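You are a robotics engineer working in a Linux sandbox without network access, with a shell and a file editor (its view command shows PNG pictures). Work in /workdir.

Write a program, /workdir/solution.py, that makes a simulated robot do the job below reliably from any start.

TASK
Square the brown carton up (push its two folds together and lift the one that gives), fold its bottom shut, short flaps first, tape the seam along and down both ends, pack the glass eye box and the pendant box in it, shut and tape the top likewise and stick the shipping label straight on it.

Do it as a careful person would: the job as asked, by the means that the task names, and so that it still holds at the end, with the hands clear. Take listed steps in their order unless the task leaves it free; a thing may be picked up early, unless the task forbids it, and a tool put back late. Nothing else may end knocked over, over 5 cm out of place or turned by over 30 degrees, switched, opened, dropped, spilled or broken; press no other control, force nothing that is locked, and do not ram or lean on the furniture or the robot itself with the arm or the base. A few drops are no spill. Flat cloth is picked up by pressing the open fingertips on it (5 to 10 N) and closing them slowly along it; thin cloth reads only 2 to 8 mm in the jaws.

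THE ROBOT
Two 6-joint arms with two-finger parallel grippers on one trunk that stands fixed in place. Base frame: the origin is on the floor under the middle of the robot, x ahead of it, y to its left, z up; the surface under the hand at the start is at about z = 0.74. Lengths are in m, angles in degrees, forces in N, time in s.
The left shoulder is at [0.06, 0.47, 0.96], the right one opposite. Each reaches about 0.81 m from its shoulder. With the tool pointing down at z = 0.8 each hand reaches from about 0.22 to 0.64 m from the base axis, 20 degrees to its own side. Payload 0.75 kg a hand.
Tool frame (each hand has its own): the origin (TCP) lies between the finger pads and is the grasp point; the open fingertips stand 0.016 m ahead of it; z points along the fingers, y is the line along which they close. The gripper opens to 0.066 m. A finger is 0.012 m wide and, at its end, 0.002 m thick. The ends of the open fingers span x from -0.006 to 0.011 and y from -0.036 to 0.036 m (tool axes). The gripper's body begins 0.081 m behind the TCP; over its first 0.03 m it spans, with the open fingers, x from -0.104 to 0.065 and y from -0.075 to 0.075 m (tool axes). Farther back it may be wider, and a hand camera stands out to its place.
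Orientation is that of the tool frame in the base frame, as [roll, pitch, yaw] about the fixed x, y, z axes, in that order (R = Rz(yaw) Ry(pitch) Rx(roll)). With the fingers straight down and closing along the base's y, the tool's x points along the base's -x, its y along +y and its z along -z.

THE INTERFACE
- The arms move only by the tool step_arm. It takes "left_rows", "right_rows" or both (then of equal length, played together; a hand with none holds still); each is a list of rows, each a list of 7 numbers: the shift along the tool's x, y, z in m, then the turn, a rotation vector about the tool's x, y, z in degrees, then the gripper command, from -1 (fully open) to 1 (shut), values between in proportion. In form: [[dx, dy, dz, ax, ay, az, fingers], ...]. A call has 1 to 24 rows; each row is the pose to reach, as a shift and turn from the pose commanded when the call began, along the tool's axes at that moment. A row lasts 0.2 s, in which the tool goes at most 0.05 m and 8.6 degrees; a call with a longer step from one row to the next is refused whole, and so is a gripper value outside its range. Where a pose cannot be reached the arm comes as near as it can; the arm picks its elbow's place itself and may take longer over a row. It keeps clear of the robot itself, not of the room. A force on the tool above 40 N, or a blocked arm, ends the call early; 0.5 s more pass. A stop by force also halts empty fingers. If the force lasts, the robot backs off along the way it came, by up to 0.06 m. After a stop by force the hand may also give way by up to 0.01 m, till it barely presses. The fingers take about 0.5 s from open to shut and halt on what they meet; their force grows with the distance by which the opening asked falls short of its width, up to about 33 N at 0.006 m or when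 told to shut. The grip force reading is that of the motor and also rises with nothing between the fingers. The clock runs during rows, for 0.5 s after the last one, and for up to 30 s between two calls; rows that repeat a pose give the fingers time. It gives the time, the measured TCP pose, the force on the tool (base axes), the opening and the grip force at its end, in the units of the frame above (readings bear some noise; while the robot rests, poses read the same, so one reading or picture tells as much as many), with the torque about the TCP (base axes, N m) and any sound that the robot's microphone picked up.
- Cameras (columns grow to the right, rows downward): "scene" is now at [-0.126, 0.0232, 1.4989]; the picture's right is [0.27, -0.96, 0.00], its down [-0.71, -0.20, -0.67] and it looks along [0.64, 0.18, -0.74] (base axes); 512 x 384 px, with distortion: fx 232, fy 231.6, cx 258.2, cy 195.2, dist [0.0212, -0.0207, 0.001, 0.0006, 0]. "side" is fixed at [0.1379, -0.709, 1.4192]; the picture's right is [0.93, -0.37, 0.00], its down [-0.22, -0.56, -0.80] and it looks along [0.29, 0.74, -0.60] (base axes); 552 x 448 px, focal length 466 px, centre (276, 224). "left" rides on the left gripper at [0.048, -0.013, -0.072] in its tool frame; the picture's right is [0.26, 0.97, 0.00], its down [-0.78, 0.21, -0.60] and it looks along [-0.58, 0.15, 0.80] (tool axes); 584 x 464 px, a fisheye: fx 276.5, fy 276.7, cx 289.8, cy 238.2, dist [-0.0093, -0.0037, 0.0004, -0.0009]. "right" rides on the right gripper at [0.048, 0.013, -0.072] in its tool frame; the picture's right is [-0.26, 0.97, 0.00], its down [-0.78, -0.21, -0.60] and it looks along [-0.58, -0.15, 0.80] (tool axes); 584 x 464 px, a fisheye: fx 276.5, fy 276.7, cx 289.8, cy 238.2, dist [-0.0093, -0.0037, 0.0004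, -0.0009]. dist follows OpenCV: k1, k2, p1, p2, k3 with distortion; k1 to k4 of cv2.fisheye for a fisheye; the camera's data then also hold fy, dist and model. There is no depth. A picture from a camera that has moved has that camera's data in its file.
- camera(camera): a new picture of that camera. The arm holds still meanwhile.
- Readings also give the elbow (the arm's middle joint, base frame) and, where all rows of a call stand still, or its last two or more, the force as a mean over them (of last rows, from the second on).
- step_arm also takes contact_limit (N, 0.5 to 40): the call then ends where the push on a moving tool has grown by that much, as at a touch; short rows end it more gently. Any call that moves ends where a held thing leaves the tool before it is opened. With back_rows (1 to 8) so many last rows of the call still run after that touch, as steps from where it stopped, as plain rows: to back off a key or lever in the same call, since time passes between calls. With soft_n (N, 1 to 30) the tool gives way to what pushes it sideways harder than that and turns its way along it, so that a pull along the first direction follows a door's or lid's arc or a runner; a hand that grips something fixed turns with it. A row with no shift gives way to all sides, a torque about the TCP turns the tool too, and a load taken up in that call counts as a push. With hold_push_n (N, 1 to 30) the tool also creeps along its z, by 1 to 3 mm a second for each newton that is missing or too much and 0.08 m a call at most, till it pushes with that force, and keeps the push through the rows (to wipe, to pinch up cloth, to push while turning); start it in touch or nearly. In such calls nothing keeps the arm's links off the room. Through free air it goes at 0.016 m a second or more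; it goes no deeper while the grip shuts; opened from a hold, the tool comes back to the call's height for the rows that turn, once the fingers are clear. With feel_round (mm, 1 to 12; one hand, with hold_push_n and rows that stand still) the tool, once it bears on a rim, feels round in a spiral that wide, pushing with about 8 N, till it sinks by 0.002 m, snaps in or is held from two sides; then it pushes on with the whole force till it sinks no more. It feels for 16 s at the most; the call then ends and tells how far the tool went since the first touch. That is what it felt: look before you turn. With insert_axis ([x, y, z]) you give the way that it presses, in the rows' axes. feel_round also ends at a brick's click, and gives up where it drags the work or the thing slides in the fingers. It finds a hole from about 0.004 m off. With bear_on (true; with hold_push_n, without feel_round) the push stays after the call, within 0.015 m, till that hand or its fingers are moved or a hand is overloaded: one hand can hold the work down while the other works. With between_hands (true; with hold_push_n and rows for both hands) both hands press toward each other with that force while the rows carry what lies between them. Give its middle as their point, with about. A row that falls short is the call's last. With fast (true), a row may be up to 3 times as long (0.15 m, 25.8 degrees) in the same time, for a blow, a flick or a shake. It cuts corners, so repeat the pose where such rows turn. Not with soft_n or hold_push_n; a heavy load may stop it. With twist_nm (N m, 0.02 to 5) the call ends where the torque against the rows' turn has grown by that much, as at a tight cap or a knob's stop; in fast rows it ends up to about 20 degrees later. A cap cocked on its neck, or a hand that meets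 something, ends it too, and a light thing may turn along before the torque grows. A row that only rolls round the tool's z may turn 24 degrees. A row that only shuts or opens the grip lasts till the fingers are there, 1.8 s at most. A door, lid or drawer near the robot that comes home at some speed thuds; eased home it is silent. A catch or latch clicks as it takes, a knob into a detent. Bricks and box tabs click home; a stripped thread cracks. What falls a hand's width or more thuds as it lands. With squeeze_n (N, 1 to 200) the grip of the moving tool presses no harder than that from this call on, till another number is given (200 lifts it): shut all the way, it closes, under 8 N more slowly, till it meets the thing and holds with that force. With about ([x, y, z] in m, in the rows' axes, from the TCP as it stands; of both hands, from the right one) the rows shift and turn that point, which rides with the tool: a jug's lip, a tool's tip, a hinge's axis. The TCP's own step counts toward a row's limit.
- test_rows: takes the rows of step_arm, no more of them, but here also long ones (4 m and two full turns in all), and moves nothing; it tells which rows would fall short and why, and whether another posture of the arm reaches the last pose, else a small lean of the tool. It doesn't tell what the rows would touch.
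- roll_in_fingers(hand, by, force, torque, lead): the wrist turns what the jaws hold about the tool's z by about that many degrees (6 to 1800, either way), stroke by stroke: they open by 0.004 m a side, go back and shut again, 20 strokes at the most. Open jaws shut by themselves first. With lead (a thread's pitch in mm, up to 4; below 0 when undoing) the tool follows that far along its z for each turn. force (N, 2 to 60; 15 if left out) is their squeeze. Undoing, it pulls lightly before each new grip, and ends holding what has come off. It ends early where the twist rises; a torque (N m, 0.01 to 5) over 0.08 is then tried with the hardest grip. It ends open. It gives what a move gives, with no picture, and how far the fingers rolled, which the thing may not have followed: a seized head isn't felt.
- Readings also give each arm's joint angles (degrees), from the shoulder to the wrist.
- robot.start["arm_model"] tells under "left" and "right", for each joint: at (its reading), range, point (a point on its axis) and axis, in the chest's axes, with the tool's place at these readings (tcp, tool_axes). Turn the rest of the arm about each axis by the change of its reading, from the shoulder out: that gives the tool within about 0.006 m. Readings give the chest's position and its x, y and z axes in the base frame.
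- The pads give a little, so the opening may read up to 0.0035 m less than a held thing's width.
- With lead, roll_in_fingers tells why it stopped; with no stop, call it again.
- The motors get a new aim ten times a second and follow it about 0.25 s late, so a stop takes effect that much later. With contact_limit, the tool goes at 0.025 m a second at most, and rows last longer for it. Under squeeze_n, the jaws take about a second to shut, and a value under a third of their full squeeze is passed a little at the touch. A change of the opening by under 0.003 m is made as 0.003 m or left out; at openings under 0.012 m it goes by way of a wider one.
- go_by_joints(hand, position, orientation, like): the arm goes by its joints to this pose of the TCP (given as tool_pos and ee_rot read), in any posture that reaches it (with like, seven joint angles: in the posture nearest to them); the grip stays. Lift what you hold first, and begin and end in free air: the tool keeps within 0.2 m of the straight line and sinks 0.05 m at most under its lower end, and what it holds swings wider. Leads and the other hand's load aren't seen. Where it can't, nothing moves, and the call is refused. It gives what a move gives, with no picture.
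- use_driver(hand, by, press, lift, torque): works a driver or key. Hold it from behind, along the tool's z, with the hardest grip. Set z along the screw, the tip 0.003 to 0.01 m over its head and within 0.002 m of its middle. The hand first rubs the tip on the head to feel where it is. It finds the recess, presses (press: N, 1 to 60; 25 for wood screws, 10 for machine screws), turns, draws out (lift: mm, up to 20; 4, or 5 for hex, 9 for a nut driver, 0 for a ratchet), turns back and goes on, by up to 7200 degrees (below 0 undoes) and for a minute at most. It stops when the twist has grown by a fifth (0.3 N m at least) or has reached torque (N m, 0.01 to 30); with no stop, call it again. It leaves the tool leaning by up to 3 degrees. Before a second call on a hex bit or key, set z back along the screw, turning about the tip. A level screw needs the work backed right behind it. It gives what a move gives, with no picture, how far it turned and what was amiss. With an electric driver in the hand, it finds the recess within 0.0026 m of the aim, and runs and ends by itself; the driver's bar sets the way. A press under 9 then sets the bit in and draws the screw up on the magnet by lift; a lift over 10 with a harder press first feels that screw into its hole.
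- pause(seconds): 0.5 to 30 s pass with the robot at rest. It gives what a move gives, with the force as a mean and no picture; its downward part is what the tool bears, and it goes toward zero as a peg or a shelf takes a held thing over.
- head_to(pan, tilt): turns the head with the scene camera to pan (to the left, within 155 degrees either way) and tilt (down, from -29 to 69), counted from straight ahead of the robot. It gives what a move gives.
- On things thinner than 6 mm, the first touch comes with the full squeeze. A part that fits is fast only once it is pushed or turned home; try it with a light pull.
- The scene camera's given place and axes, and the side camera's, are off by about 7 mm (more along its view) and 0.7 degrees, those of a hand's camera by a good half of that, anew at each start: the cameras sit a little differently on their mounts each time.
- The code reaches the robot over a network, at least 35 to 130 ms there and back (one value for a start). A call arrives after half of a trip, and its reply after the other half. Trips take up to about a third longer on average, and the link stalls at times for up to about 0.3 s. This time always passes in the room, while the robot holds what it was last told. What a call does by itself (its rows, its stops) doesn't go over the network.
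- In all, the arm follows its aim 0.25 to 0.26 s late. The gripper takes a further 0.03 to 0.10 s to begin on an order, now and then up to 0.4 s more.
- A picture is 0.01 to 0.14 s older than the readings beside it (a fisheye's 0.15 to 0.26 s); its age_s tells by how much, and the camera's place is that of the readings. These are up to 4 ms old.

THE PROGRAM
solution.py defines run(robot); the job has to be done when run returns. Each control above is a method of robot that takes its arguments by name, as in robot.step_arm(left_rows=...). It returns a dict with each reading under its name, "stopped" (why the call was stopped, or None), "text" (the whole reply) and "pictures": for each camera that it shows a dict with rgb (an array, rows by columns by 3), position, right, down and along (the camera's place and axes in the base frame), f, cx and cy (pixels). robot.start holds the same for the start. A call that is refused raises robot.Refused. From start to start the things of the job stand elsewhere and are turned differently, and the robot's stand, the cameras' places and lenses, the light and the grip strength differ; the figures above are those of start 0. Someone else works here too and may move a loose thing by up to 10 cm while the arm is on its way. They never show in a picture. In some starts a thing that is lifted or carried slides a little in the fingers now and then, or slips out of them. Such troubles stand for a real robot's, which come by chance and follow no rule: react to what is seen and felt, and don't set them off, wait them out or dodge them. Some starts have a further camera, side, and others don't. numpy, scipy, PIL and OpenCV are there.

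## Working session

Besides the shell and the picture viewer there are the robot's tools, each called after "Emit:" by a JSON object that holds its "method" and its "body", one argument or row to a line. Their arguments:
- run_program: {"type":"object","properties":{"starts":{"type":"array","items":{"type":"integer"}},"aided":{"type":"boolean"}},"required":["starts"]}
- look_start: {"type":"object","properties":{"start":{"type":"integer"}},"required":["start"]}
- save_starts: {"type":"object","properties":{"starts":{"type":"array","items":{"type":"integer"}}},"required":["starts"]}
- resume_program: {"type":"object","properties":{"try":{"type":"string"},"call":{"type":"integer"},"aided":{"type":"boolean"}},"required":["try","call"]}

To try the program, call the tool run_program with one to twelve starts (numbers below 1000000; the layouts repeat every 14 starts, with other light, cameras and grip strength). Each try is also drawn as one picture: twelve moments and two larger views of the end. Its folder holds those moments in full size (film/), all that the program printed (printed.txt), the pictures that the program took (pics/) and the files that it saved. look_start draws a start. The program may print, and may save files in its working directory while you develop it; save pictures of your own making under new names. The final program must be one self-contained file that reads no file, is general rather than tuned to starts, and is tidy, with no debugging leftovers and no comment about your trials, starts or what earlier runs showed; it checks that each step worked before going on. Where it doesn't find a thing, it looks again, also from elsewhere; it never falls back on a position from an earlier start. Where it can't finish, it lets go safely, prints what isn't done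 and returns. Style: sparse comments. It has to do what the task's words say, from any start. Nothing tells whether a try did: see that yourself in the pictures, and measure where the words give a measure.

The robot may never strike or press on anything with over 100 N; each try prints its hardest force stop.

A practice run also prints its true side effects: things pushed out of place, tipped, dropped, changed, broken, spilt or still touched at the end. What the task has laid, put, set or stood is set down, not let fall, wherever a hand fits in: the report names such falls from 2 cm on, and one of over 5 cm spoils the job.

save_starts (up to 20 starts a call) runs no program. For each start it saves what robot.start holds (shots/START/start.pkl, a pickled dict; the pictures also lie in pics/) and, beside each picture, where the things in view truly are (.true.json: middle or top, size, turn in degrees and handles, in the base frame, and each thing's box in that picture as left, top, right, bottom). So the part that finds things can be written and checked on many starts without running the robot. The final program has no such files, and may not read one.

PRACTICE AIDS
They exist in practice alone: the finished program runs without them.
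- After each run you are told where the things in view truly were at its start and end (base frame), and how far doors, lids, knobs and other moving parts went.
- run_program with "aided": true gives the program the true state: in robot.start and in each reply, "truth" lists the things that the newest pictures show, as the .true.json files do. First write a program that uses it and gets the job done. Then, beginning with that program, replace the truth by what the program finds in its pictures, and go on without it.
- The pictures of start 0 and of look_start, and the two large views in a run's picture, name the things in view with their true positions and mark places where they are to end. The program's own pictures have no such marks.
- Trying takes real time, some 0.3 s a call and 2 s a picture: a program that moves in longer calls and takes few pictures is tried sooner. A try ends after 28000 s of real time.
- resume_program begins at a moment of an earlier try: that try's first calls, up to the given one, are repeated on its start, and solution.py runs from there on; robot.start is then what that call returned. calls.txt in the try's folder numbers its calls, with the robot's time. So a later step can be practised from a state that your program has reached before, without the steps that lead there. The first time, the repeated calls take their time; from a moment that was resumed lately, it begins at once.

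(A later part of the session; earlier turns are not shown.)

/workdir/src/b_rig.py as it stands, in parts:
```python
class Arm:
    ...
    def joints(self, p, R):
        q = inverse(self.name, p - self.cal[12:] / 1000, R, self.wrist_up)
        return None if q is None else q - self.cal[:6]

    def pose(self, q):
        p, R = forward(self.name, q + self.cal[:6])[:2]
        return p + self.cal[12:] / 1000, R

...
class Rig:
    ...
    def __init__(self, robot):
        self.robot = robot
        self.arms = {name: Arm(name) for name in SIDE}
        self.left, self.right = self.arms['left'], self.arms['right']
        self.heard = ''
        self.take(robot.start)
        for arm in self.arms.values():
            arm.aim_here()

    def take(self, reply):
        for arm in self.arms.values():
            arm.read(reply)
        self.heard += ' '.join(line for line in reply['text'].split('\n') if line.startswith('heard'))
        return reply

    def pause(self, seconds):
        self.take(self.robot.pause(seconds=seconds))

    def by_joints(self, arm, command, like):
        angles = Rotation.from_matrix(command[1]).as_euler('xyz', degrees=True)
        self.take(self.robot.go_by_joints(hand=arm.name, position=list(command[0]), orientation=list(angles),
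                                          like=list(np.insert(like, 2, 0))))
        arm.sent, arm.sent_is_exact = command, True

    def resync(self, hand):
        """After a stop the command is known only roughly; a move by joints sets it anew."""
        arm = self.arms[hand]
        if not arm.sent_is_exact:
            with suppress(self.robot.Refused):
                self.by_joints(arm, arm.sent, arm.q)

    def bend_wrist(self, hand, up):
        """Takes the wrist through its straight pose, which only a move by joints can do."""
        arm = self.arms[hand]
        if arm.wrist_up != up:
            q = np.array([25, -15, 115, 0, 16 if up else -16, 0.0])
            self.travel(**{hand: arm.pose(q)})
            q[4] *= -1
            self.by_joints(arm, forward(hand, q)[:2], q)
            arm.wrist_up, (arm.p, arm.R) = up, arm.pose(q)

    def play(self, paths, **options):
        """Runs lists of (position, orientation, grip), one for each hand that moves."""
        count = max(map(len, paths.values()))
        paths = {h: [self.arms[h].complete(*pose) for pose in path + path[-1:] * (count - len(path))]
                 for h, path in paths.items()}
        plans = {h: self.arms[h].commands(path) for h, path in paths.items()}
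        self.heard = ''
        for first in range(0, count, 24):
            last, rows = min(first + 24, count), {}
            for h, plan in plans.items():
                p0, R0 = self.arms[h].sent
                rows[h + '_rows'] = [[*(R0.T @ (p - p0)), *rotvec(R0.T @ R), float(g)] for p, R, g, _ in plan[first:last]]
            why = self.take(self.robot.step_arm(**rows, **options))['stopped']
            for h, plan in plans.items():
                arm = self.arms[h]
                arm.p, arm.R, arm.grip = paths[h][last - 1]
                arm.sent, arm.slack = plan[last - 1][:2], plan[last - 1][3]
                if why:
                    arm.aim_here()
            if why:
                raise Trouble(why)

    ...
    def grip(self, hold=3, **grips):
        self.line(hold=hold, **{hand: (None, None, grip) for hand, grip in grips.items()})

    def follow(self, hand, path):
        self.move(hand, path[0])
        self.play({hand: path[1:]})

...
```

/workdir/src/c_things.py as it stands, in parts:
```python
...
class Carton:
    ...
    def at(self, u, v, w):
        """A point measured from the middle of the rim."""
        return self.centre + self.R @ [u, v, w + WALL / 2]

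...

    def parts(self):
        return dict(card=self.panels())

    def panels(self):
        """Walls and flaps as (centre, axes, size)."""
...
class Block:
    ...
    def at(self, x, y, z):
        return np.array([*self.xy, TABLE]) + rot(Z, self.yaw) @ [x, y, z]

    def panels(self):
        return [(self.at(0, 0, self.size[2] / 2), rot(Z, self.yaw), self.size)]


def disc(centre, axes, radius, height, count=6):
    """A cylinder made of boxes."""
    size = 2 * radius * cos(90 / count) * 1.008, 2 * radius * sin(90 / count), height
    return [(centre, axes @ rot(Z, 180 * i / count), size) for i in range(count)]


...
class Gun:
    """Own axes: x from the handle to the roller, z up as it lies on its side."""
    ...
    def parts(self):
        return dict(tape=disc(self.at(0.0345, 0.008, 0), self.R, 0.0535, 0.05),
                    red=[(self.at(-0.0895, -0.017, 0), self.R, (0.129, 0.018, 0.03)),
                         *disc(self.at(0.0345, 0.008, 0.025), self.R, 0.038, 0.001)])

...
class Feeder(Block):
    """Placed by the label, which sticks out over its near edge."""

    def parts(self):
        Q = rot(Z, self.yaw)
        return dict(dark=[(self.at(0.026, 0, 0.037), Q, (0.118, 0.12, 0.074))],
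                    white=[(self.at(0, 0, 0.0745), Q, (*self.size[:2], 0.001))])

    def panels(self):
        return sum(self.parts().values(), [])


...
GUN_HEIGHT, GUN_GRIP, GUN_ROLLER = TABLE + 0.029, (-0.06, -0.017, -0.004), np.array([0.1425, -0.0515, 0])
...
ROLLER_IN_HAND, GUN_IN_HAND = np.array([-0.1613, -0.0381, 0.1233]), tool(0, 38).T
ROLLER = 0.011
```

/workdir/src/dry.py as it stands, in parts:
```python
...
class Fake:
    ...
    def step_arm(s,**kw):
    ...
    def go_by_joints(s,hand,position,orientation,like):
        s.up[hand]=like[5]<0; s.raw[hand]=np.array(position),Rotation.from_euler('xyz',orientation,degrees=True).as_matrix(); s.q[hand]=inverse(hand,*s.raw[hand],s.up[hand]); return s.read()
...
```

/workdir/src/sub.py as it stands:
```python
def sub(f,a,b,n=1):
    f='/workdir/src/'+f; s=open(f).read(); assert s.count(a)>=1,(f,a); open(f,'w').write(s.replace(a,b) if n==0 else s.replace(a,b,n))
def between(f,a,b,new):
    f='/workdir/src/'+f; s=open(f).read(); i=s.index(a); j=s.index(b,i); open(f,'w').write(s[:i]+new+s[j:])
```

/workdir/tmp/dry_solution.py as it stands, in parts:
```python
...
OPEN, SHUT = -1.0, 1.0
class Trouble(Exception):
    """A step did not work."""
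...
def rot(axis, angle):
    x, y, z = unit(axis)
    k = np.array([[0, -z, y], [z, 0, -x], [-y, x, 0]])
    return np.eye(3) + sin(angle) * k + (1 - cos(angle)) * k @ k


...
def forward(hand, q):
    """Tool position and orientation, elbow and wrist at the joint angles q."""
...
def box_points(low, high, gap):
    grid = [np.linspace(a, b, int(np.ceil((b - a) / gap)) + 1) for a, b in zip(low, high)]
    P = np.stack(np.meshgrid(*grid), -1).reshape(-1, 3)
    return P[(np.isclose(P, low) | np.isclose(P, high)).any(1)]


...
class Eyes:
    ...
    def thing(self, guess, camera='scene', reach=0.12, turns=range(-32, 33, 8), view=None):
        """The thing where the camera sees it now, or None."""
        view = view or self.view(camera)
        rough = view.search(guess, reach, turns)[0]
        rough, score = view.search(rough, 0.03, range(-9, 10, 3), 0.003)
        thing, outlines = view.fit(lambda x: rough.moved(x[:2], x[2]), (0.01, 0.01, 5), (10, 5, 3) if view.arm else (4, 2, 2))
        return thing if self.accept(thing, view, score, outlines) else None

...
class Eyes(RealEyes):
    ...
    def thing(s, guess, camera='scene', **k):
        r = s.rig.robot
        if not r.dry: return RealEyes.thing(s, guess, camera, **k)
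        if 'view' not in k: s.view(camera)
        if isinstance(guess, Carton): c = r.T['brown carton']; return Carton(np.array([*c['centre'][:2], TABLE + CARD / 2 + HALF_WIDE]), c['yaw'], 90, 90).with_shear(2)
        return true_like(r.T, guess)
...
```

```bash
cd /workdir; cp -r src tmp/src_098; cd src; python3 - <<'E'
from sub import *
# ---- rig
sub('b_rig.py','''    def pause(self, seconds):
        self.take(self.robot.pause(seconds=seconds))
''','''    def call(self, control, **arguments):
        try:
            return self.take(getattr(self.robot, control)(**arguments))
        except self.robot.Refused as refusal:
            raise Trouble(str(refusal)) from None

    def pause(self, seconds):
        self.call('pause', seconds=seconds)

    def turn_head(self, pan, tilt):
        if self.gaze != (pan, tilt):
            self.call('head_to', pan=pan, tilt=tilt)
            self.gaze = pan, tilt
''')
sub('b_rig.py',"        self.heard = ''\n        self.take(robot.start)","        self.heard, self.gaze = '', None\n        self.take(robot.start)")
sub('b_rig.py','''        self.take(self.robot.go_by_joints(hand=arm.name, position=list(command[0]), orientation=list(angles),
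                                          like=list(np.insert(like, 2, 0))))
''','''        self.call('go_by_joints', hand=arm.name, position=list(command[0]), orientation=list(angles),
                  like=list(np.insert(like, 2, 0)))
''')
sub('b_rig.py',"with suppress(self.robot.Refused):","with suppress(Trouble):")
between('b_rig.py','    def bend_wrist','    def play','''    def cross_wrist(self, hand):
        """Takes the wrist through its straight pose, which only a move by joints can do."""
        arm = self.arms[hand]
        q = arm.joints(arm.p, arm.R) * [1, 1, 1, 1, -1, 1]
        self.by_joints(arm, forward(hand, q)[:2], q)
        arm.wrist_up, (arm.p, arm.R) = not arm.wrist_up, arm.pose(q)

''')
sub('b_rig.py',"why = self.take(self.robot.step_arm(**rows, **options))['stopped']","why = self.call('step_arm', **rows, **options)['stopped']")
sub('b_rig.py','''    def follow(self, hand, path):''','''    def check_hold(self, what, least, most, *hands):
        if not all(least < self.arms[hand].width < most for hand in hands):
            raise Trouble(f'the {what} is not in the jaws')

    def pinch(self, *hands):
        self.grip(**dict.fromkeys(hands, SHUT))
        self.check_hold('flap', 0.0008, 0.012, *hands)

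    def follow(self, hand, path):''')

# ---- things
sub('c_things.py','''    def parts(self):
        return {self.colour: self.panels()}
''','''    def tumbled(self):
        """The ways in which it may lie."""
        return [self, replace(self, size=np.take(self.size, [0, 2, 1]))]

    def parts(self):
        return {self.colour: self.panels()}
''')
sub('c_things.py','''    def parts(self):
        return dict(tape=''','''    def tumbled(self):
        return [Gun(self.centre, rot(Z, yaw) @ rot(X, roll)) for yaw in (0, 180) for roll in (0, 180)]

    def parts(self):
        return dict(tape=''')
sub('c_things.py',"*disc(self.at(0.0345, 0.008, 0.025), self.R, 0.038, 0.001)])","*disc(self.at(0.0345, 0.008, 0), self.R, 0.038, 0.051)])")
sub('c_things.py','''    """Placed by the label, which sticks out over its near edge."""
''','''    """Placed by the label, which sticks out over its near edge."""

    def tumbled(self):
        return [self]
''')
sub('c_things.py',"ROLLER = 0.011\n",'''ROLLER = 0.011


def hanging_gun(p, R):
    return Gun(p + R @ (ROLLER_IN_HAND - GUN_IN_HAND @ GUN_ROLLER), R @ GUN_IN_HAND)


def surface(thing):
    return np.vstack([centre + box_points(-np.array(size) / 2, np.array(size) / 2, 0.03) @ axes.T
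                      for centre, axes, size in thing.panels()])
''')
E
git diff --stat 2>/dev/null | tail -1; grep -n "red=" -A2 c_things.py
```

```text
152:                    red=[(self.at(-0.0895, -0.017, 0), self.R, (0.129, 0.018, 0.03)),
153-                         *disc(self.at(0.0345, 0.008, 0), self.R, 0.038, 0.051)])
154-
```

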